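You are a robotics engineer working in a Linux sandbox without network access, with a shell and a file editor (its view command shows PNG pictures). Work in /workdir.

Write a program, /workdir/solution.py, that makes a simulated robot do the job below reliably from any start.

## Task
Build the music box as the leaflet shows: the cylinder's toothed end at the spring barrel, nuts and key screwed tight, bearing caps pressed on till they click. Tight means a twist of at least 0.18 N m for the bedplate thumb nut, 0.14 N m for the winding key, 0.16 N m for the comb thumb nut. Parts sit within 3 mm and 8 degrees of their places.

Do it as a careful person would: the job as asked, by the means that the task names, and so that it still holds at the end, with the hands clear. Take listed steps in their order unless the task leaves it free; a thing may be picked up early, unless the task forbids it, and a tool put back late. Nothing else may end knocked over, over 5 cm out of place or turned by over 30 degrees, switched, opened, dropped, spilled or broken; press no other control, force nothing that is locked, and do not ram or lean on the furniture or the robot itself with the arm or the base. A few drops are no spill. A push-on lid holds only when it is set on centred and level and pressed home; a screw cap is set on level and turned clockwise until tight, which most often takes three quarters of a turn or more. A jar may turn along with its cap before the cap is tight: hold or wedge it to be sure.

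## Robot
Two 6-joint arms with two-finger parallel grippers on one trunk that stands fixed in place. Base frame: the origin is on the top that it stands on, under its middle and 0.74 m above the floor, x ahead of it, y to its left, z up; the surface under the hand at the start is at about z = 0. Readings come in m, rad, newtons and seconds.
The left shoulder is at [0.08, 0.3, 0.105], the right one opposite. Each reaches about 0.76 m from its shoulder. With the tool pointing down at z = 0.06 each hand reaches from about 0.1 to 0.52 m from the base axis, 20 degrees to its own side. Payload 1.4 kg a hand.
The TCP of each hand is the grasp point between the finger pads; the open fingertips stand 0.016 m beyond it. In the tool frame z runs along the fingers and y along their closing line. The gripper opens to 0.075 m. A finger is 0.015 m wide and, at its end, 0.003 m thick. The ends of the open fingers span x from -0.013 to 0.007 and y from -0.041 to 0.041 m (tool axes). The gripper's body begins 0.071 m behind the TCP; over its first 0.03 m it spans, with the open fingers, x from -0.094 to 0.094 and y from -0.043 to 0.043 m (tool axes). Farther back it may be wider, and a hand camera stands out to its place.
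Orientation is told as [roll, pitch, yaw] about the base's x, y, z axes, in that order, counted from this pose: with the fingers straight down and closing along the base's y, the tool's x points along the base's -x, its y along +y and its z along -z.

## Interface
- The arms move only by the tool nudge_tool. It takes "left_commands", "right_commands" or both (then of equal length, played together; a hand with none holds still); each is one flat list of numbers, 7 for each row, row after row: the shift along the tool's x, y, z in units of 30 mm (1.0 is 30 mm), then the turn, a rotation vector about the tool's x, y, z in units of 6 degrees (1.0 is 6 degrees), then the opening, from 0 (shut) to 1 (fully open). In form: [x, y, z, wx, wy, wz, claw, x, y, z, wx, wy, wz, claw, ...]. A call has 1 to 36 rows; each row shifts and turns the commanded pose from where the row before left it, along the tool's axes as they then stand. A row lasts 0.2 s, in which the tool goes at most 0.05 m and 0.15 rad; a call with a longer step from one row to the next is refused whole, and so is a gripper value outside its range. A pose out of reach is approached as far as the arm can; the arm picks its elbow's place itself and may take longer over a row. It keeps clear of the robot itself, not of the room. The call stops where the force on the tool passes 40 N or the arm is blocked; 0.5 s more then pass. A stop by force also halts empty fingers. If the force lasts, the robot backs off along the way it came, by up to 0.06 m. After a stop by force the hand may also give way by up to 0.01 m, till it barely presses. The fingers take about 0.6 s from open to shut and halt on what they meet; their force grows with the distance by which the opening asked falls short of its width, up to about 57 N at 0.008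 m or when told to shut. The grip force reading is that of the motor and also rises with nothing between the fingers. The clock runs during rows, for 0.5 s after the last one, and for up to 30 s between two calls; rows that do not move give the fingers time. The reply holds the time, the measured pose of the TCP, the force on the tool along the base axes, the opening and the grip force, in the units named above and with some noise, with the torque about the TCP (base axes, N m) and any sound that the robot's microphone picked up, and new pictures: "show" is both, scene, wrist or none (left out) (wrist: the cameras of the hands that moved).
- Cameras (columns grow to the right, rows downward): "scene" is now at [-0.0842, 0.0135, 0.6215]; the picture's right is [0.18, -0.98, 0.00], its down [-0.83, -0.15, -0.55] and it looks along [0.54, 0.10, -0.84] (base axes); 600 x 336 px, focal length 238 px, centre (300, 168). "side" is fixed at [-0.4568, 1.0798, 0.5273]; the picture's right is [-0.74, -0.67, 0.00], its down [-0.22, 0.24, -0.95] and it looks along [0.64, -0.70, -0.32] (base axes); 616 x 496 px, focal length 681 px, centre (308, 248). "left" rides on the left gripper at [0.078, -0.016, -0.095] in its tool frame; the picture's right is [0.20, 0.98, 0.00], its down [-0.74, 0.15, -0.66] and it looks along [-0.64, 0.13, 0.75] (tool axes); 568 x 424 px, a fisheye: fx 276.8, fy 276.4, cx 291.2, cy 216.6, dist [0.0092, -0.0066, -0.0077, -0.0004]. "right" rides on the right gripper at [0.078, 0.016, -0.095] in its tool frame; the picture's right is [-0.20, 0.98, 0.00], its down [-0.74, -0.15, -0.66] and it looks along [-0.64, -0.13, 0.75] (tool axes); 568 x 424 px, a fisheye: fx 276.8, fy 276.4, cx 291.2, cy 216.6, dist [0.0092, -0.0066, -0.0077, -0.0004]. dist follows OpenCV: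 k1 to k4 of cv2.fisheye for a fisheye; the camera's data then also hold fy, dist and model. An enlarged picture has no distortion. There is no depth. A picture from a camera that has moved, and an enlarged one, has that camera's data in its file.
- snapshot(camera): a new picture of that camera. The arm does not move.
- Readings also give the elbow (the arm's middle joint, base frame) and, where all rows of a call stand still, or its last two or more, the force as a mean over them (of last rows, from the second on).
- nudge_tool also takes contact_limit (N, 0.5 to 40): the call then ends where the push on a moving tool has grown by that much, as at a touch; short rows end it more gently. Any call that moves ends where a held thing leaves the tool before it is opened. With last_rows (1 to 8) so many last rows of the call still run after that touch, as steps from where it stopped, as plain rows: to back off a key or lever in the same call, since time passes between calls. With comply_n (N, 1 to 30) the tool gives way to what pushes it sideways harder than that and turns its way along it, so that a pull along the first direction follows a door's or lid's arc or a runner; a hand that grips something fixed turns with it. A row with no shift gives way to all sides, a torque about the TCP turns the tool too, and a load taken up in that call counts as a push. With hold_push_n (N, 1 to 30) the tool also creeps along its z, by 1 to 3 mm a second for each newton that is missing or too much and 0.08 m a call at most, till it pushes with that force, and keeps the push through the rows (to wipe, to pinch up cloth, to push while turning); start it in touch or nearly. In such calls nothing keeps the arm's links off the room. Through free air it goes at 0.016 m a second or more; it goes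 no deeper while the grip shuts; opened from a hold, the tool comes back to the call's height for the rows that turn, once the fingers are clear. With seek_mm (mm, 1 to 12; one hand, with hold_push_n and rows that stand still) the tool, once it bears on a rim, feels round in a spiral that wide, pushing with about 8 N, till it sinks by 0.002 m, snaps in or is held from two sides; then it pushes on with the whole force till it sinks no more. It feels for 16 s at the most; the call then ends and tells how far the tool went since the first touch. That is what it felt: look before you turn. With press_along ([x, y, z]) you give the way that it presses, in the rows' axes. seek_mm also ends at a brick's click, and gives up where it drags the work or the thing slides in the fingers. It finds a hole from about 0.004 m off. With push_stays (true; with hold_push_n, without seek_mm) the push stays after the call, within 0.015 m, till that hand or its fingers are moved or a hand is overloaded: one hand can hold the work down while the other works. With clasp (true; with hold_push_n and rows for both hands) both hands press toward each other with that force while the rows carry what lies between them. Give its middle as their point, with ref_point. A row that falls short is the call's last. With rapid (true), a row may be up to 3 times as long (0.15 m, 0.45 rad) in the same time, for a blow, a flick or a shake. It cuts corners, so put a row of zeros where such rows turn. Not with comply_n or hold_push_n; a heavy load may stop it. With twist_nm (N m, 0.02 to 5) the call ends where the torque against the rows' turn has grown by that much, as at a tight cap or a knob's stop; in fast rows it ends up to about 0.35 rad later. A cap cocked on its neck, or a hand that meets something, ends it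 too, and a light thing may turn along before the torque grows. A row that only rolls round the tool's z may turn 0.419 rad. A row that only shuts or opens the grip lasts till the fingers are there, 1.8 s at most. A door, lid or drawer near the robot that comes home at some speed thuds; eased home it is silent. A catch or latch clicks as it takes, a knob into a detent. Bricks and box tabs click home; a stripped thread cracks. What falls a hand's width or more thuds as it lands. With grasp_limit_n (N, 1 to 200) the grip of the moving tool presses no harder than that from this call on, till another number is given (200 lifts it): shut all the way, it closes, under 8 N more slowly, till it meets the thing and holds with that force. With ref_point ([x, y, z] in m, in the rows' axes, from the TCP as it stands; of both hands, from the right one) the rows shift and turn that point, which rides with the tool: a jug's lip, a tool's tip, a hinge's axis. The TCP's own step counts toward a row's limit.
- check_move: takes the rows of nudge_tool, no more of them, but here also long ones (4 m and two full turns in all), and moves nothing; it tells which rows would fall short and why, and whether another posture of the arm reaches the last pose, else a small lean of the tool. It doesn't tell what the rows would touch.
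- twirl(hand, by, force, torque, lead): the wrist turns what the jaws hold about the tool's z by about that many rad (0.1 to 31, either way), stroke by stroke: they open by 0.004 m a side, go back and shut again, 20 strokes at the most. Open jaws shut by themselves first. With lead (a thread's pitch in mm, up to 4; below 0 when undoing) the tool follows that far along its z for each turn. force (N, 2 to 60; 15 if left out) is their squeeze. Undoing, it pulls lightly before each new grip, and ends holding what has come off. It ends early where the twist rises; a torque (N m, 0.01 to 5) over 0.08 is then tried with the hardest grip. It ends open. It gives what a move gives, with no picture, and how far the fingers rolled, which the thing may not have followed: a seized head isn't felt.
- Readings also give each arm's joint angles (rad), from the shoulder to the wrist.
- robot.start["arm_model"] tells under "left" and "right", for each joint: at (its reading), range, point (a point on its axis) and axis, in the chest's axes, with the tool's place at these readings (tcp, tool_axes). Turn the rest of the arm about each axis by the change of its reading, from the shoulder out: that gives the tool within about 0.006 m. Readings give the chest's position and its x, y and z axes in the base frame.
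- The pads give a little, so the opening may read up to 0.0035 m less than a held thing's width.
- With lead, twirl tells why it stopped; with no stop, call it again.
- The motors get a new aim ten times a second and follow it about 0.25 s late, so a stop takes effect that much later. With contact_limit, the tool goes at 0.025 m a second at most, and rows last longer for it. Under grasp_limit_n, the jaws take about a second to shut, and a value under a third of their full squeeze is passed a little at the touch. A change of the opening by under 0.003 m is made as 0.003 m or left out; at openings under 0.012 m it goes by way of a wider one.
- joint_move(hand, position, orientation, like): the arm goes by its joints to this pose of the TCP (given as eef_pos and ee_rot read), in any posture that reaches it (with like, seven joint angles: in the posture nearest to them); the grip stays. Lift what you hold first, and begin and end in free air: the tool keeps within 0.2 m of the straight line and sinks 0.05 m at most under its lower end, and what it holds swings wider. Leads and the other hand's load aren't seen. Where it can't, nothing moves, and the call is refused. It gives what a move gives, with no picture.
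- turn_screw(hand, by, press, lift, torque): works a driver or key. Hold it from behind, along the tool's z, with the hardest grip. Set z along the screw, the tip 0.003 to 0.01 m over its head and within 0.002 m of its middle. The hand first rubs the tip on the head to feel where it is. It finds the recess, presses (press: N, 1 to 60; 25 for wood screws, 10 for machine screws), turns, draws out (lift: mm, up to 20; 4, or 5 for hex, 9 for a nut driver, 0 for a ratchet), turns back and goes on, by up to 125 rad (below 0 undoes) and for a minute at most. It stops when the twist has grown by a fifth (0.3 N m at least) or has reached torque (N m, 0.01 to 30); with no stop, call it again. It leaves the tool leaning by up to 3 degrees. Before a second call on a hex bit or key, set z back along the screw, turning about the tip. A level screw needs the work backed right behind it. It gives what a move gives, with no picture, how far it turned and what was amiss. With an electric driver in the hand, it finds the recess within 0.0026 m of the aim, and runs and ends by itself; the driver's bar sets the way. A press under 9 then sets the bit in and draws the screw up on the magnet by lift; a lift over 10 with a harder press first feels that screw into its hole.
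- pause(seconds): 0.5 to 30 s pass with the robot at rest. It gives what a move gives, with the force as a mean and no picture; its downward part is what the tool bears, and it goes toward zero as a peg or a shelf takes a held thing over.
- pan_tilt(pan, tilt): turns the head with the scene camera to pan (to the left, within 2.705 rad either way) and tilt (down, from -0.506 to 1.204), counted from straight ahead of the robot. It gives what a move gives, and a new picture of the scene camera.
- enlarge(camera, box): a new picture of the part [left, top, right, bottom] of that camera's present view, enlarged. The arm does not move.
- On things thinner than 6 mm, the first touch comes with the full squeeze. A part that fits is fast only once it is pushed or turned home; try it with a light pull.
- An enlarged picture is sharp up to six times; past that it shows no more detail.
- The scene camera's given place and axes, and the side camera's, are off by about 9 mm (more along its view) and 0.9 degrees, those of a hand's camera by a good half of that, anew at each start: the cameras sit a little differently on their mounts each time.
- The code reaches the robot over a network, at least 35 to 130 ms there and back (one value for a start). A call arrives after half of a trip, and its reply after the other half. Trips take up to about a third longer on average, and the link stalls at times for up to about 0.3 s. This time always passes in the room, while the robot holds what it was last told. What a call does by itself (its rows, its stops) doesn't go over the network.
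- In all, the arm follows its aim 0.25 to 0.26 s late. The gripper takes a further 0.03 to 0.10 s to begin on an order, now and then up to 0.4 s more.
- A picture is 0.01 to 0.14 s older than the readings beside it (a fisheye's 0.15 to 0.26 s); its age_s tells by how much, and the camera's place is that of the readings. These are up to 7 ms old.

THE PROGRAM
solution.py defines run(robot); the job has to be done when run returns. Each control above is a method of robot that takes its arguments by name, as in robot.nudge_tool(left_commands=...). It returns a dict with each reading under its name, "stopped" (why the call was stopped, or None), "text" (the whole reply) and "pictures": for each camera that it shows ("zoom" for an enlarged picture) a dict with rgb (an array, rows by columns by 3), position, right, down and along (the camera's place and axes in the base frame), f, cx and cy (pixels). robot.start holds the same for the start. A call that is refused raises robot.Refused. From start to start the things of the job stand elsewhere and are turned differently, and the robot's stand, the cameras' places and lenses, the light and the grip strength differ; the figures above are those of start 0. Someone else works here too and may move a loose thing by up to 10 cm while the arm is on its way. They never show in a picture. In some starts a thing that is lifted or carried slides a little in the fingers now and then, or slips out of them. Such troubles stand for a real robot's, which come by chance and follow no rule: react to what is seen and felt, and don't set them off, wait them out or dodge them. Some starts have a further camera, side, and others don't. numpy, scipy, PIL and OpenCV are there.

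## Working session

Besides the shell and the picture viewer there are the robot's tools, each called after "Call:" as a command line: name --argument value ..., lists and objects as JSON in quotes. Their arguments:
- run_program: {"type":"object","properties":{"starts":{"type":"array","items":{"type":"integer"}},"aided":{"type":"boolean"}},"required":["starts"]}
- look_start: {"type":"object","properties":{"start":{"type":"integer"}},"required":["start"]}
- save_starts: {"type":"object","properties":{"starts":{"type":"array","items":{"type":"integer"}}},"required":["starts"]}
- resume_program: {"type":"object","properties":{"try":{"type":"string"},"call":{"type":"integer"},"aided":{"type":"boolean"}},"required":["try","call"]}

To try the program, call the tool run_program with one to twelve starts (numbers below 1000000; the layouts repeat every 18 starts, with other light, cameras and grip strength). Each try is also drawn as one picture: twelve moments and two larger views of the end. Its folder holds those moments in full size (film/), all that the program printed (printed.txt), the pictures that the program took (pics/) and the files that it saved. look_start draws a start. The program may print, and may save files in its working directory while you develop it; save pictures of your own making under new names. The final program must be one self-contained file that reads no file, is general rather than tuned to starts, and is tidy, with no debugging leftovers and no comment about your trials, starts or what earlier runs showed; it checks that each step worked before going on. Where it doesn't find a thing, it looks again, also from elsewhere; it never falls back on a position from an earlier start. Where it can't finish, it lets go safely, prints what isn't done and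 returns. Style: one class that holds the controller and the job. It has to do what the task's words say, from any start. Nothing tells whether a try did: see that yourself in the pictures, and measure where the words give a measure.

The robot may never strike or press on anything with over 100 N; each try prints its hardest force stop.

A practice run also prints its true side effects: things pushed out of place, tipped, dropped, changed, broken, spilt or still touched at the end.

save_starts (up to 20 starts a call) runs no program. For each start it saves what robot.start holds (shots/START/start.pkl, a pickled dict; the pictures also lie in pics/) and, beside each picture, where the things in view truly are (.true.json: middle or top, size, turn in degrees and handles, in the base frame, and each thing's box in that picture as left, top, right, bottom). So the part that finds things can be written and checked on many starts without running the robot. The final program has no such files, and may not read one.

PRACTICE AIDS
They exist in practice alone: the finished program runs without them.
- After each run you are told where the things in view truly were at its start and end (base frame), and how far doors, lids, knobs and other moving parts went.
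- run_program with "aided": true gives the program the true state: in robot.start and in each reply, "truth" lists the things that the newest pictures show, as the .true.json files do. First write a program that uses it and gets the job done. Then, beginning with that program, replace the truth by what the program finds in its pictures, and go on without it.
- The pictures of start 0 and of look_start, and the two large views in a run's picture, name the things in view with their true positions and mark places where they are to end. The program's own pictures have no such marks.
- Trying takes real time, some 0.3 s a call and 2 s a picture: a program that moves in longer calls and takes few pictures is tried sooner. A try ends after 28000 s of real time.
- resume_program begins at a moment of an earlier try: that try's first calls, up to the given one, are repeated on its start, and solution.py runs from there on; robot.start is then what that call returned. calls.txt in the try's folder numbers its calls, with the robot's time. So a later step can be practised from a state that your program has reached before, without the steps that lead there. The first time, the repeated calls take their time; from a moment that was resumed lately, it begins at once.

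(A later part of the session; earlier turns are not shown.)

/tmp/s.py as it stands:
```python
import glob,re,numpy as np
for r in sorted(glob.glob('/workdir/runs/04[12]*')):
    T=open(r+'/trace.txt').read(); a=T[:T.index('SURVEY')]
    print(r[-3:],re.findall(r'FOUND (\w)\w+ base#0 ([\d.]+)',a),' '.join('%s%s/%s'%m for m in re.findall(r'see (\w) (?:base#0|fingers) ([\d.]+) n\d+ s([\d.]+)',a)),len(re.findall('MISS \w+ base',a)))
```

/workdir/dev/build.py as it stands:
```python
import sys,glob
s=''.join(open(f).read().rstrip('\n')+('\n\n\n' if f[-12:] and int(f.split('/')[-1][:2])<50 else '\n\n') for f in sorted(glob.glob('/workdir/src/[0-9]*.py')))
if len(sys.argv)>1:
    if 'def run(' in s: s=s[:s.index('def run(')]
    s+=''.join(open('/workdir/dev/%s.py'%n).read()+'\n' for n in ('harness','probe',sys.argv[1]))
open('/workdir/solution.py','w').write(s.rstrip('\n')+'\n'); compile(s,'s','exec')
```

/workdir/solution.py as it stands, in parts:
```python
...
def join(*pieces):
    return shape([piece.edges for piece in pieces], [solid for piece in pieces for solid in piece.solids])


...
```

```bash
cd /workdir; python3 dev/build.py; wc solution.py; awk '{n=length($0); if(n>130)a++; if(n>125)b++; if(n>120)c++; if(n>m)m=n} END{print a,b,c,m}' solution.py; python3 -m pyflakes solution.py 2>&1 | head; python3 - <<'E'
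import ast,re,collections
s=open('/workdir/solution.py').read(); t=ast.parse(s)
words=collections.Counter(re.findall(r'[A-Za-z_]\w*',re.sub(r'""".*?"""','',s,flags=re.S)))
for n in ast.walk(t):
    if isinstance(n,(ast.FunctionDef,ast.ClassDef)) and words[n.name]<2: print('unused def',n.name)
    if isinstance(n,ast.FunctionDef):
        names=collections.Counter(x.id for x in ast.walk(n) if isinstance(x,ast.Name) and isinstance(x.ctx,ast.Load))
        for a in n.args.args:
            if a.arg not in names and a.arg!='self': print('unused arg',n.name,a.arg)
        for x in ast.walk(n):
            if isinstance(x,ast.Name) and isinstance(x.ctx,ast.Store) and x.id not in names and x.id!='_': print('unused var',n.name,x.id)
for n in t.body:
    if isinstance(n,ast.Assign):
        for x in ast.walk(n):
            if isinstance(x,ast.Name) and isinstance(x.ctx,ast.Store) and words[x.id]<2: print('unused const',x.id)
attrs=collections.Counter(x.attr for x in ast.walk(t) if isinstance(x,ast.Attribute) and isinstance(x.ctx,ast.Load))
for x in ast.walk(t):
    if isinstance(x,ast.Call) and getattr(x.func,'id','')=='Record':
        for k in x.keywords:
            if k.arg and k.arg not in attrs: print('unused field',k.arg)
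    if isinstance(x,ast.Attribute) and isinstance(x.ctx,ast.Store) and x.attr not in attrs: print('unused attr',x.attr)
E
grep -n "#" solution.py | grep -v "# ---" | cut -c1-140
```

```text
  2179  15307 124899 solution.py
26 58 107 146
python3.13: No module named pyflakes
unused def __init__
190:# A shape has convex solids, as rows of planes, and samples along its edges. A sample holds its place, its direction,
191:# the normals of its two faces, the radius of its rounding, its weights as an outline and as a crease, and how much
192:# brightness counts beside colour. A sample on a turned surface has no faces: it holds its place on the axis, the axis,
193:# the slope of the surface and the radius, and finds its own place for each view.
483:# Each part is drawn as it sits in the box: x to the right, y away from the robot, z up from its underside.
632:# Colours as log(R / G), log(B / G) and log(G), less those of the table: the middle and the spread of each.
888:    # It holds six numbers each for an arm's joint offsets, its foot, its camera's mount and its passing slack, for
889:    # the scene camera's mount, and for how far each thing lies from where it was first taken to be.
```

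```bash
cd /workdir; awk 'length($0)>120{print FILENAME":"FNR": "length($0)": "$0}' src/*.py | sed 's/src\///' | awk -F': ' '$2>124' | cut -c1-200
```

```text
10_geo.py:105: 126:     return pose(R, wrist + R @ WRIST_TO_TCP), np.stack([foot, shoulder, elbow, knuckle, wrist, wrist], -2), np.stack(axes, -2)
30_vision.py:105: 131:                 found.append(np.c_[J, *match_edges(view, edges, reach, -J @ away, 3 * sigma + 1), edges.weight, reach + 0 * sigma])
35_models.py:32: 128:                 placed(rod(arbor_r, top, 29, 5, 0.5), at(arbor_x, arbor_y)), stud(arbor_x, arbor_y, thread_r, 29, arbor_top, 5),
35_models.py:37: 136:     return join(lathe((hole, top), (hole, mouth, 1, 0.7), (hole + mouth, 0, 1, 0.4), (neck - foot, 0, 0.5, 0.7), (neck, foot, 0.5, 0.4),
35_models.py:50: 129:     return placed(join(rod(drum, gear_in, disc_in, 30, 0.6), *wheels, axle, placed(axle, pose(DOWN))), pose(turn(Y * np.pi / 2)))
35_models.py:54: 128:     corners = np.array([(1, 1, 0), (-1, 1, 0), (-1, -1, 0), (1, -1, 0), (1, 1, 0)]) * [skirt_thick - wall, skirt_long - wall, 0]
35_models.py:79: 129:     return join(lathe((0, 0), (hub - 0.4, 0, 0.5, 0), (hub, 0.4, 0.5, 0), (hub, top - bevel, 1, 0.7), (hub - bevel, top, 1, 0.3),
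35_models.py:87: 127:     edges = lathe((hole, neck), (hole, bevel, 1, 1), (hole + bevel, 0, 1, 0.3), (hub - bevel, 0, 1, 0.5), (hub, bevel, 1, 0.5),
35_models.py:97: 146:                 lathe((radius, root), (knob, root, 0, 1.5), (knob, top, 2, 2), (hole, top, 1, 1), (hole, 0, 1, 1), (knob, 0, 1, 1), (knob, root)),
40_parts.py:171: 127:     return [Record(pose=tool_pose(point + Z * MM * 2 * (25 < lean < 50), np.radians(way), np.radians(lean)) @ at(z=depth - 16),
40_parts.py:182: 138:     return grips(width, height, (way,), leans=[quarter + lean for quarter in (0, 90, 180, 270) for lean in (-20, 0, 20, 52)], final=False)
40_parts.py:192: 127:     def thing(kind, piece, colour, likes, holds, rings=(), tilts=(), perches=(), stand=0.0, weight=0.0, wobble=0.0, plain=1.0):
40_parts.py:197: 132:         holds, rings = ([grip for grip in some if distance(open_hand(grip), grip.pose, model, at()) > 0] for some in (holds, rings))
40_parts.py:200: 128:         return Record(kind=kind, model=model, colour=colour, likes=likes, grips=holds, rings=rings, rests=[at(z=stand), *tilts],
40_parts.py:213: 137:               thing('cylinder', cylinder_shape(), 'brass', rolls, grips(30, -3, (0, 180)) + end_grips(30, -3, (0, 180), 30), stand=18.4),
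40_parts.py:219: 134:               thing('key', key_shape(), 'steel', yaws(2), grips(14, 17), by_wings + by_ends(26, 7), [(90, 0)], wobble=0.1, plain=0.6)]
40_parts.py:221: 131:         things += [nut('bedplate nut', nut_shape(13.0, 7.3, 3.33), 'black', 26, 51), nut('comb nut', nut_shape(), 'brass', 23, 57),
40_parts.py:222: 128:                    thing('cap', cap_shape(), 'red', yaws(2), grips(17, 8, (90,)) + grips(35, 8) + end_grips(17, 8, (90,), y=10),
40_parts.py:250: 127:             *[step(size + ' bell', 'base', at(x, 67, 69), 28.5) for size, x in (('large', -62), ('middle', 0), ('small', 56))]]
50_core.py:21: 125:         arm = Record(name=hand, q=read_joints(self.reading, hand), aim=G, opening=1.0, held=None, view=None, lag=np.zeros(6),
50_core.py:22: 130:                      trim=np.zeros((2, 6)), sag=np.zeros(6), push=0.0, mount=inv(G) @ camera_pose(self.reading['pictures'][hand]))
50_core.py:257: 125:         ends, ease = np.array([(0, 0, 0, 0), (count, 0, 0, 0)]), min(0.02, *comfort(arm.name, np.array([arm.q, end]))) - 0.02
50_core.py:258: 139:         over = np.array([[self.clearances(arm, shifted(self.tool(arm, q), 0.012 * k * Z), world) for k in range(8)] for q in (arm.q, end)])
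60_see.py:101: 127:         own, bare = (pick_colours(self.likeness(eye, view, colour, ground), grid) * shown for colour in (thing.colour, ground))
60_see.py:127: 130:         cover = [s for s in self.known_solids(eye, [thing]) if hidden([s], apply(back, spot)[None], np.zeros(3), model.radius)[0]]
60_see.py:136: 131:                 places.append((self.camera(eye) @ slide_search(model, back @ propped, view, 0.015 / grain, cover, blur)[1], ROUGH))
60_see.py:140: 136:             doubt = axes @ spread(0.005, 0.005, 0.003 + 0.02 * rough, [0.03 + rough] * 2, 0.15) @ axes.T + spread([0] * 5, thing.wobble)
60_see.py:142: 133:             return self.rate(eye, view, thing, fit_pose(model, [view], back @ M, doubt, cover, reaches=reaches), cover, floor, rough)
60_see.py:152: 145:         fit.quality *= 0.5 if self.wrong_way(eye, view, thing, fit.pose) else 1 / thing.plain if (self.camera(eye) @ fit.pose)[2, 2] > 0.5 else 1
60_see.py:188: 128:         return join(*[placed(piece.model, back @ piece.place) for piece in self.world(without)]).solids + self.robot_solids(eye)
60_see.py:191: 126:         """The places over a floor, best first, at which a view has a patch of high values that nothing known accounts for."""
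60_see.py:244: 141:             fit = self.search_fit(LEAFLET_SHEET, self.head.view, base @ at(x, 165, -6), spread(0.015, 0.02, 0.004, 0.015, 0.01, 0.04), cover)
60_see.py:251: 125:         self.table_map = np.maximum(self.table_map, pick_colours(bare, project(eye.view, seen)) * in_picture(eye.view, seen))
60_see.py:255: 134:                 fit = max([self.sighting(eye, eye.view, thing, floor) for floor in self.floors([thing])], key=lambda fit: fit.quality)
60_see.py:296: 125:             if self.travel(arm, min(options, key=lambda option: abs(option[1][5] - roll) + abs(option[1][4]))[0], look=True):
60_see.py:301: 127:         for pans, swings, twists in (((0.55, -0.45), (1.3, 0.6, -0.1), (0,)), ((0.9, 0.05, -0.8), (1.7, 0.9, 0.2, -0.7), (0,)),
60_see.py:310: 126:                     yield from self.look_round(self.middle(thing if len(pans) == 2 else self.base) * [1, 1, 0.3], (0.24, 0.3))
60_see.py:315: 132:                     if self.travel(arm, tool_pose(arm_foot(arm.name) + 0.28 * heading(swing) + 0.15 * Z, swing + twist, 0.3), True):
60_see.py:338: 129:                 if G[2, 3] > 0.1 and comfort(arm.name, q) > 0.08 and self.clearances(arm, G, world, FULL_OPENING).min() > margin]
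60_see.py:344: 127:         for thing in sorted([thing for thing in self.things if thing.state == 'loose'], key=lambda thing: -thing.model.radius):
60_see.py:353: 125:             if options and self.travel(arm, options.pop(int(np.argmin([cost(option) for option in options])))[0], look=True):
70_plan.py:30: 143:             room = np.min([comfort(arm.name, q), *[comfort(arm.name, self.joints_for(arm, move(held))).clip(least) for move in moves]], axis=0)
70_plan.py:31: 126:             cost[fine] = np.where(room > 0.015, 0.1 / room.clip(0.015) + 0.5 * q[:, 4] ** 2 + 6 * (1 + held[:, 2, 2]), np.inf)
70_plan.py:53: 125:         return 1.5 * self.effort(grasps, seats, [lambda G: shifted(G, Z * (step.depth + 0.01))], -1) + 2 * steep.repeat(2, 1)
70_plan.py:60: 133:         costs = [cost + self.crowding(arm.held, grip, seat, True) if np.isfinite(cost) else cost for cost, seat in zip(costs, seats)]
70_plan.py:73: 142:         ways = [way for rest in [*rests_of(thing), *thing.perches * thing.tipped] for way in yaws(1 if folds(thing, rest) > 8 else 12) @ rest]
70_plan.py:89: 136:         costs = [np.vstack([self.picking(grasps, lying[0], slew) + 15 * abs(slew) for slew in slews]), *self.picking(grasps, lying)[1:],
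70_plan.py:93: 127:             cost += (1 + thing.weight) * (np.linalg.norm(place - lying[0, 0, :3, 3]) + np.linalg.norm(place - seats[0, :3, 3]))
70_plan.py:115: 127:                 return total.min(), [Record(grip=holds[hold][0], arm=holds[hold][1], like=thing.likes[like % len(thing.likes)],
70_plan.py:119: 127:                 costs[place][like, hold] += self.crowding(thing, holds[hold][0], places[place][like], place in (0, len(lying)),
80_act.py:55: 135:         far = [back for back in (75, 55) if comfort(arm.name, self.joints_for(arm, self.within_reach(arm, goal @ at(z=-back)))) > 0.01]
80_act.py:81: 132:         self.hold(arm, thing, inv(before) @ self.place_of(thing), Record(pose=carry.like @ grip.pose, width=max(width, grip.width)))
80_act.py:82: 129:         self.drive(arm, self.line_to(arm, self.within_reach(arm, shifted(self.tool(arm), lift * Z))), 0.4, look=True, free=False)
80_act.py:102: 129:         self.believe(thing.name, frame @ spread(0.0015 * factor, 0.0004, 0.0015 * factor, 0.015, 0.025 * factor, 0.015) @ frame.T
80_act.py:124: 129:         self.drive(arm, self.line_to(arm, self.within_reach(arm, self.tool(arm) @ at(z=-back / MM))), 0.5, look=True, free=False)
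80_act.py:132: 128:                                if thing.state == 'fitted' and thing is not step.thing and thing.kind in ('bedplate', step.host)]
80_act.py:197: 128:         if self.offset(arm, seat)[2] > mouth and all(self.bear(arm, arm.held.weight + force, seat) > mouth for force in (3, 6)):
80_act.py:227: 133:         self.put(thing, shifted(self.seats(step, thing)[variant], Z * step.stop), 0.001, 0.03, self.first(step.host), (0.0015, 0.02))
80_act.py:244: 130:             self.drive(arm, self.line_to(arm, shifted(seat, Z * (step.depth + 0.012)) @ inv(self.in_hand(arm))), 0.3, True, False)
80_act.py:307: 141:             rooms = [min(distance(thing.model, shifted(M, far * way), piece.model, piece.place) for piece in world) for far in (0.015, 0.04)]
80_act.py:308: 128:             return np.mean(rooms) - 0.3 * abs(min(np.linalg.norm(middle + 0.04 * way - arm_foot(hand)) for hand in SIDE) - 0.33)
80_act.py:311: 131:         for way, lean, twist, arm in itertools.product(ways, (0, 0.4, -0.3, -0.65), (0, 0.8, -0.8, 1.6, -1.6), self.arms.values()):
80_act.py:390: 129:             there = self.settle(arm, self.turning_pose(thing, start), within=(0.003, 0.003, 0.002, 0.04, 0.04, 0.2), tries=3) < 3
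80_act.py:402: 133:             step.rise, thing.home = step.rise - sunk, nudged(thing.home, self.error(thing.name)) @ at(0, 0, -sunk / MM, yaw - before)
```

```bash
cd /workdir; rm -rf dev/src_c13b; cp -r src dev/src_c13b; cp solution.py dev/clean_c13_pre.py; cat > dev/wrap.py <<'E'
import tokenize,io,glob,ast,sys
W=120
def scan(lines):
    """per physical line: (stack at start, [(col,kind,stack)])"""
    text='\n'.join(lines)+'\n'; pad=lines[0].startswith(' ') or any(l.startswith('    def ') for l in lines[:6]) 
    toks=list(tokenize.generate_tokens(io.StringIO(('if 1:\n' if True else '')+text if False else text).readline))
    st=[]; first={}; cands={}; prev=None
    for t in toks:
        if t.type in (tokenize.NL,tokenize.NEWLINE,tokenize.INDENT,tokenize.DEDENT,tokenize.ENDMARKER): continue
        r=t.start[0]-1
        if prev is None or prev.end[0]-1<r: first[r]=list(st)
        elif st:
            k=None
            if prev.string==',' and t.string not in ')]}': k=1
            if t.string in ('for',): k=0
            elif t.string in ('if','and','or','else'): k=0.5 if t.string!='else' else 1.6
            elif t.string in ('+','-','@','*','/') and t.start[1]>prev.end[1] and lines[r][t.end[1]:t.end[1]+1]==' ': k=1.5 if t.string in '+-' else 1.8
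            if k is not None: cands.setdefault(r,[]).append((t.start[1],k,list(st)))
        if t.type==tokenize.OP and t.string in '([{': st.append(t.end[1])
        if t.type==tokenize.OP and t.string in ')]}': st.pop()
        prev=t
    return first,cands
for f in sorted(glob.glob('/workdir/src/*.py')):
    lines=open(f).read().split('\n'); skip=set()
    while True:
        first,cands=scan(lines)
        fix=[r for r,st in first.items() if st and len(lines[r])-len(lines[r].lstrip())!=st[-1] and lines[r-1].rstrip()[-1] not in '([{' and lines[r].strip() not in skip and len(lines[r])-len(lines[r].lstrip())!=st[-1]+4]
        if fix: r=fix[0]; lines[r]=' '*first[r][-1]+lines[r].lstrip(); continue
        long=[r for r,l in enumerate(lines) if len(l)>W and l not in skip]
        if not long: break
        r=long[0]; l=lines[r]
        ok=[(len(st)+k*0.6-0.002*c+0.012*st[-1],c,st) for c,k,st in cands.get(r,[]) if len(l[:c].rstrip())<=W and st[-1]+len(l)-c<=W and c>st[-1]+8]
        if not ok: skip.add(l); print('HAND',f[13:],r+1,len(l),l.strip()); continue
        _,c,st=min(ok); lines[r:r+1]=[l[:c].rstrip(),' '*st[-1]+l[c:]]
    open(f,'w').write('\n'.join(lines))
E
python3 dev/wrap.py; python3 dev/build.py; python3 - <<'E'
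import ast
print(ast.dump(ast.parse(open('/workdir/solution.py').read()))==ast.dump(ast.parse(open('/workdir/dev/clean_c13_pre.py').read())))
E
diff -r dev/src_c13b src | grep '^>' | cut -c3-
```

```text
HAND 30_vision.py 135 121 """Slides the outline over the picture by up to reach pixels; gives the best score and the pose that goes with it."""
HAND 40_parts.py 67 122 """Notes that a thing may have fallen, so that it may lie anywhere and any way up; steel then mirrors other things."""
HAND 40_parts.py 184 122 """Holds from all round one line of closing, by which a part that has tipped over is turned up a quarter at a time."""
HAND 40_parts.py 250 124 """One step of the leaflet. depth: how far over its seat a part first meets its host; free: any turn about z will do."""
HAND 50_core.py 257 121 """Joint readings that lead to end, clear of everything; none if there is no way. It starts from the direct swing
HAND 50_core.py 258 124 of the joints, and raises, shifts and tips the hand no more than it must. Near its ends it settles for less room."""
HAND 60_see.py 27 123 """The robot's hands and links, in a camera's frame. A hand's own fingers also spoil the edges in front of them."""
HAND 60_see.py 162 145 fit.quality *= 0.5 if self.wrong_way(eye, view, thing, fit.pose) else 1 / thing.plain if (self.camera(eye) @ fit.pose)[2, 2] > 0.5 else 1
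HAND 60_see.py 167 121 """The pose in which a thing that is seen at about M would lie on the other things, on the same line of sight."""
HAND 60_see.py 202 126 """The places over a floor, best first, at which a view has a patch of high values that nothing known accounts for."""
HAND 60_see.py 349 121 """Reachable tool poses, with their joint readings, from which the hand's camera sees point above its fingers."""
HAND 90_job.py 56 123 """Keeps at a step until it is done. When the failures mount up, the arm that had the last is calibrated afresh."""
True
    return pose(R, wrist
                + R @ WRIST_TO_TCP), np.stack([foot, shoulder, elbow, knuckle, wrist, wrist], -2), np.stack(axes, -2)
        faces = [unit(out * (b[1] - a[1]) - Z * (b[0] - a[0]))
                 for a, b in ((before, (radius, z)), ((radius, z), after))]
                found.append(np.c_[J, *match_edges(view, edges, reach, -J @ away, 3 * sigma + 1), edges.weight,
                                   reach + 0 * sigma])
def base_shape(long=144.2, wide=94.2, top=23.0, edge=4.0, stud_y=-57.0, stud_r=3.1, stud_top=42.3, left=-62.0,
               middle=0.0,
                   thread_r=3.0, arbor_top=42.0, post_x=66.0, post_y=13.0, post_thick=4.9, post_wide=14.0,
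                   post_top=45.0,
                   slot=4.8, floor=25.2, pocket_x=101.0, pocket_y=27.0, pocket_out=14.5, pocket_in=11.7,
                   pocket_top=13.0):
                placed(rod(arbor_r, top, 29, 5, 0.5), at(arbor_x, arbor_y)),
                stud(arbor_x, arbor_y, thread_r, 29, arbor_top, 5),
    return join(lathe((hole, top), (hole, mouth, 1, 0.7), (hole + mouth, 0, 1, 0.4), (neck - foot, 0, 0.5, 0.7),
                      (neck, foot, 0.5, 0.4),
    axle = join(rod(collar_r, disc_out, collar, 2), rim(collar_r, collar, 12, 0.3, crease=0.3),
                rod(axle_r, collar, end, 4),
    return placed(join(rod(drum, gear_in, disc_in, 30, 0.6), *wheels, axle, placed(axle, pose(DOWN))),
                  pose(turn(Y * np.pi / 2)))
def cap_shape(thick=8.4, long=17.47, top=15.0, waist=6.05, edge=2.0, skirt_thick=8.75, skirt_long=17.57, hem=1.6,
              wall=3.2):
    corners = np.array([(1, 1, 0), (-1, 1, 0), (-1, -1, 0), (1, -1, 0), (1, 1, 0)]) * [skirt_thick - wall,
                                                                                       skirt_long - wall, 0]
                *[line(a, b, -Z, -a - b, 1, 1, count=count)
                  for a, b, count in zip(corners, corners[1:], (7, 16, 7, 16))])
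def comb_shape(long=50.0, near=-11.0, far=11.0, top=12.0, hole_x=37.0, hole=3.1, teeth_x=48.5, tips=33.0,
               teeth_top=2.0):
    return join(lathe((0, 0), (hub - 0.4, 0, 0.5, 0), (hub, 0.4, 0.5, 0), (hub, top - bevel, 1, 0.7),
                      (hub - bevel, top, 1, 0.3),
    edges = lathe((hole, neck), (hole, bevel, 1, 1), (hole + bevel, 0, 1, 0.3), (hub - bevel, 0, 1, 0.5),
                  (hub, bevel, 1, 0.5),
                lathe((radius, root), (knob, root, 0, 1.5), (knob, top, 2, 2), (hole, top, 1, 1), (hole, 0, 1, 1),
                      (knob, 0, 1, 1), (knob, root)),
    rings = {side: [[(x, side * (width / 2 + y), z) for x in (back, 7.2) for y in (0, thick)]
                    for z, back, thick in levels]
    pieces.append([(x, y, z) for x, z in ((68, -118), (80, -92), (96, -100), (112, -122), (88, -144))
                   for y in (-32, 32)])
    return pose(M[:3, :3] @ turn(unit(axis) * np.arctan2(np.linalg.norm(axis), up @ M[2, :3])),
                [*M[:2, 3], floor + height])
            best = min(best, (np.sum((miss - J @ step) ** 2) + np.sum((scatter * columns) ** 2), step),
                       key=lambda b: b[0])
    return [Record(pose=tool_pose(point + Z * MM * 2 * (25 < lean < 50), np.radians(way), np.radians(lean))
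                   @ at(z=depth - 16),
    return grips(width, height, (way,),
                 leans=[quarter + lean for quarter in (0, 90, 180, 270) for lean in (-20, 0, 20, 52)], final=False)
    return [Record(pose=inv(lying) @ grip.pose, width=grip.width, final=False)
            for grip in grips(length, height, (0, 180))]
    def thing(kind, piece, colour, likes, holds, rings=(), tilts=(), perches=(), stand=0.0, weight=0.0, wobble=0.0,
              plain=1.0):
        holds, rings = ([grip for grip in some if distance(open_hand(grip), grip.pose, model, at()) > 0]
                        for some in (holds, rings))
        tilts, perches = ([shifted(M, -Z * apply(M, model.points)[:, 2].min()) for M in some]
                          for some in (tilts, perches))
        return Record(kind=kind, model=model, colour=colour, likes=likes, grips=holds, rings=rings,
                      rests=[at(z=stand), *tilts],
              thing('cylinder', cylinder_shape(), 'brass', rolls,
                    grips(30, -3, (0, 180)) + end_grips(30, -3, (0, 180), 30), stand=18.4),
              thing('comb', comb_shape(), 'steel', yaws(1),
                    grips(22, 7.5, (0, 180)) + end_grips(22, 7.5, (0, 180), 35)),
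              thing('fan', fan_shape(), 'brass', yaws(2), grips(13, 7) + grips(40, 7, (90,), final=False),
                    ring(40, 7, 90),
              thing('key', key_shape(), 'steel', yaws(2), grips(14, 17), by_wings + by_ends(26, 7), [(90, 0)],
                    wobble=0.1, plain=0.6)]
        things += [nut('bedplate nut', nut_shape(13.0, 7.3, 3.33), 'black', 26, 51),
                   nut('comb nut', nut_shape(), 'brass', 23, 57),
                   thing('cap', cap_shape(), 'red', yaws(2),
                         grips(17, 8, (90,)) + grips(35, 8) + end_grips(17, 8, (90,), y=10),
                     ring(14, 23.5) + grips(14, 23.5, leans=(tilt - 38, 50 - tilt), final=False)
                     + ring(2 * radius, 1.5),
            *[step(size + ' bell', 'base', at(x, 67, 69), 28.5)
              for size, x in (('large', -62), ('middle', 0), ('small', 56))]]
        arm = Record(name=hand, q=read_joints(self.reading, hand), aim=G, opening=1.0, held=None, view=None,
                     lag=np.zeros(6),
                     trim=np.zeros((2, 6)), sag=np.zeros(6), push=0.0,
                     mount=inv(G) @ camera_pose(self.reading['pictures'][hand]))
            self.errors = before + gain @ (fit.information @ (gap(seen, fit.pose) + H @ (self.errors - before))
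                                           + fit.pull)
        ends, ease = np.array([(0, 0, 0, 0),
                               (count, 0, 0, 0)]), min(0.02, *comfort(arm.name, np.array([arm.q, end]))) - 0.02
        over = np.array([[self.clearances(arm, shifted(self.tool(arm, q), 0.012 * k * Z), world) for k in range(8)]
                         for q in (arm.q, end)])
        goal = tool_pose(arm_foot(arm.name) + 0.3 * heading(swing * SIDE[arm.name]) + 0.15 * Z, swing * SIDE[arm.name],
                         0.2)
                fingers = [apply(inv(self.mount(arm)), piece * MM) / MM
                           for piece in hand_corners(self.width(arm) / MM)[:4]]
                hand, links = [hull(np.vstack([piece, 0.8 * piece])).solids[0]
                               for piece in fingers] + hand[4:-1], links[:2]
        slid = [slide_search(piece, nudged(seen, twist), view, min(reach, 40), cover)
                for twist in [np.zeros(6), *twists]]
        grid = np.stack(np.meshgrid(*np.linspace(pixels.min(0) - margin, pixels.max(0) + margin, 44).T),
                        -1).reshape(-1, 2)
        own, bare = (pick_colours(self.likeness(eye, view, colour, ground), grid) * shown
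                     for colour in (thing.colour, ground))
        cover = [s for s in self.known_solids(eye, [thing])
                 if hidden([s], apply(back, spot)[None], np.zeros(3), model.radius)[0]]
        slid = [slide_search(model, M, view, min(0.008 + 0.4 * model.radius, 0.05) / grain, cover, blur)
                for M in starts]
                places.append((self.camera(eye)
                               @ slide_search(model, back @ propped, view, 0.015 / grain, cover, blur)[1], ROUGH))
            doubt = axes @ spread(0.005, 0.005, 0.003 + 0.02 * rough, [0.03 + rough] * 2,
                                  0.15) @ axes.T + spread([0] * 5, thing.wobble)
            return self.rate(eye, view, thing, fit_pose(model, [view], back @ M, doubt, cover, reaches=reaches), cover,
                             floor, rough)
        return join(*[placed(piece.model, back @ piece.place)
                      for piece in self.world(without)]).solids + self.robot_solids(eye)
        spots = spots[:3] if near is None else spots[np.linalg.norm(spots - near, axis=1) < thing.model.radius
                                                     + 0.005][:1]
            fit = self.search_fit(LEAFLET_SHEET, self.head.view, base @ at(x, 165, -6),
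                                  spread(0.015, 0.02, 0.004, 0.015, 0.01, 0.04), cover)
        self.table_map = np.maximum(self.table_map,
                                    pick_colours(bare, project(eye.view, seen)) * in_picture(eye.view, seen))
                fit = max([self.sighting(eye, eye.view, thing, floor) for floor in self.floors([thing])],
                          key=lambda fit: fit.quality)
                lost = [thing for thing in self.lost() if thing is not self.bedplate
                        and (thing.fallen or not floor.height)]
            if self.travel(arm, min(options, key=lambda option: abs(option[1][5] - roll) + abs(option[1][4]))[0],
                           look=True):
        for pans, swings, twists in (((0.55, -0.45), (1.3, 0.6, -0.1), (0,)),
                                     ((0.9, 0.05, -0.8), (1.7, 0.9, 0.2, -0.7), (0,)),
                    yield from self.look_round(self.middle(thing if len(pans) == 2 else self.base) * [1, 1, 0.3],
                                               (0.24, 0.3))
                    if self.travel(arm, tool_pose(arm_foot(arm.name) + 0.28 * heading(swing) + 0.15 * Z, swing + twist,
                                                  0.3), True):
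                if G[2, 3] > 0.1 and comfort(arm.name, q) > 0.08
                and self.clearances(arm, G, world, FULL_OPENING).min() > margin]
        for thing in sorted([thing for thing in self.things if thing.state == 'loose'],
                            key=lambda thing: -thing.model.radius):
            if options and self.travel(arm, options.pop(int(np.argmin([cost(option) for option in options])))[0],
                                       look=True):
                self.measure(arm, None, self.zoom(arm, apply(self.tool(arm), [0, 0, -0.01]))
                             if roll == 0 else None, 0.7)
            room = np.min([comfort(arm.name, q), *[comfort(arm.name, self.joints_for(arm, move(held))).clip(least)
                                                   for move in moves]], axis=0)
            cost[fine] = np.where(room > 0.015, 0.1 / room.clip(0.015) + 0.5 * q[:, 4] ** 2 + 6 * (1 + held[:, 2, 2]),
                                  np.inf)
        return 1.5 * self.effort(grasps, seats, [lambda G: shifted(G, Z * (step.depth + 0.01))],
                                 -1) + 2 * steep.repeat(2, 1)
        costs = [cost + self.crowding(arm.held, grip, seat, True) if np.isfinite(cost) else cost
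                 for cost, seat in zip(costs, seats)]
        order = np.argsort(-(np.minimum(room, 0.07) + 0.05 * (out.max(0) < 0.5)
                             - 0.1 * np.abs(out.min(0) - 0.33))[good])
        ways = [way for rest in [*rests_of(thing), *thing.perches * thing.tipped]
                for way in yaws(1 if folds(thing, rest) > 8 else 12) @ rest]
        costs = [np.vstack([self.picking(grasps, lying[0], slew) + 15 * abs(slew) for slew in slews]),
                 *self.picking(grasps, lying)[1:],
            cost += (1 + thing.weight) * (np.linalg.norm(place - lying[0, 0, :3, 3])
                                          + np.linalg.norm(place - seats[0, :3, 3]))
                return total.min(), [Record(grip=holds[hold][0], arm=holds[hold][1],
                                            like=thing.likes[like % len(thing.likes)],
                costs[place][like, hold] += self.crowding(thing, holds[hold][0], places[place][like],
                                                          place in (0, len(lying)),
        thought = self.search_fit(thing.model, close, seen, H @ self.doubt @ H.T + spread([0.001] * 3, [0.02] * 3),
                                  cover)
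        best = max([self.try_spot(arm, close, thing, spot, rest, floor) for rest in thing.rests],
                   key=lambda fit: fit.merit)
        far = [back for back in (75, 55)
               if comfort(arm.name, self.joints_for(arm, self.within_reach(arm, goal @ at(z=-back)))) > 0.01]
        self.hold(arm, thing, inv(before) @ self.place_of(thing),
                  Record(pose=carry.like @ grip.pose, width=max(width, grip.width)))
        self.drive(arm, self.line_to(arm, self.within_reach(arm, shifted(self.tool(arm), lift * Z))), 0.4, look=True,
                   free=False)
        self.believe(thing.name,
                     frame @ spread(0.0015 * factor, 0.0004, 0.0015 * factor, 0.015, 0.025 * factor, 0.015) @ frame.T
        self.drive(arm, self.line_to(arm, self.within_reach(arm, self.tool(arm) @ at(z=-back / MM))), 0.5, look=True,
                   free=False)
                               if thing.state == 'fitted' and thing is not step.thing
                               and thing.kind in ('bedplate', step.host)]
        if self.offset(arm, seat)[2] > mouth and all(self.bear(arm, arm.held.weight + force, seat) > mouth
                                                     for force in (3, 6)):
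        self.put(thing, shifted(self.seats(step, thing)[variant], Z * step.stop), 0.001, 0.03, self.first(step.host),
                 (0.0015, 0.02))
            self.drive(arm, self.line_to(arm, shifted(seat, Z * (step.depth + 0.012)) @ inv(self.in_hand(arm))), 0.3,
                       True, False)
            rooms = [min(distance(thing.model, shifted(M, far * way), piece.model, piece.place) for piece in world)
                     for far in (0.015, 0.04)]
            return np.mean(rooms) - 0.3 * abs(min(np.linalg.norm(middle + 0.04 * way - arm_foot(hand)) for hand in SIDE)
                                              - 0.33)
        for way, lean, twist, arm in itertools.product(ways, (0, 0.4, -0.3, -0.65), (0, 0.8, -0.8, 1.6, -1.6),
                                                       self.arms.values()):
            path = shifted(start, np.array([0.03 * Z, 0 * Z, 0.015 * way, 0.03 * way, 0.045 * way,
                                            0.03 * way + 0.03 * Z]))
                self.settle(arm, self.turning_pose(thing, start, HEADROOM),
                            within=(0.003, 0.003, 0.005, 0.05, 0.05, 0.1))
            there = self.settle(arm, self.turning_pose(thing, start), within=(0.003, 0.003, 0.002, 0.04, 0.04, 0.2),
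                                tries=3) < 3
            tight = near and not free and self.tighten(arm, thing, self.yaw_of(arm, arc.mean()), arc[-1],
                                                       step.torque + 0.2)
            step.rise, thing.home = step.rise - sunk, nudged(thing.home, self.error(thing.name)) @ at(0, 0, -sunk / MM,
                                                                                                      yaw - before)
```

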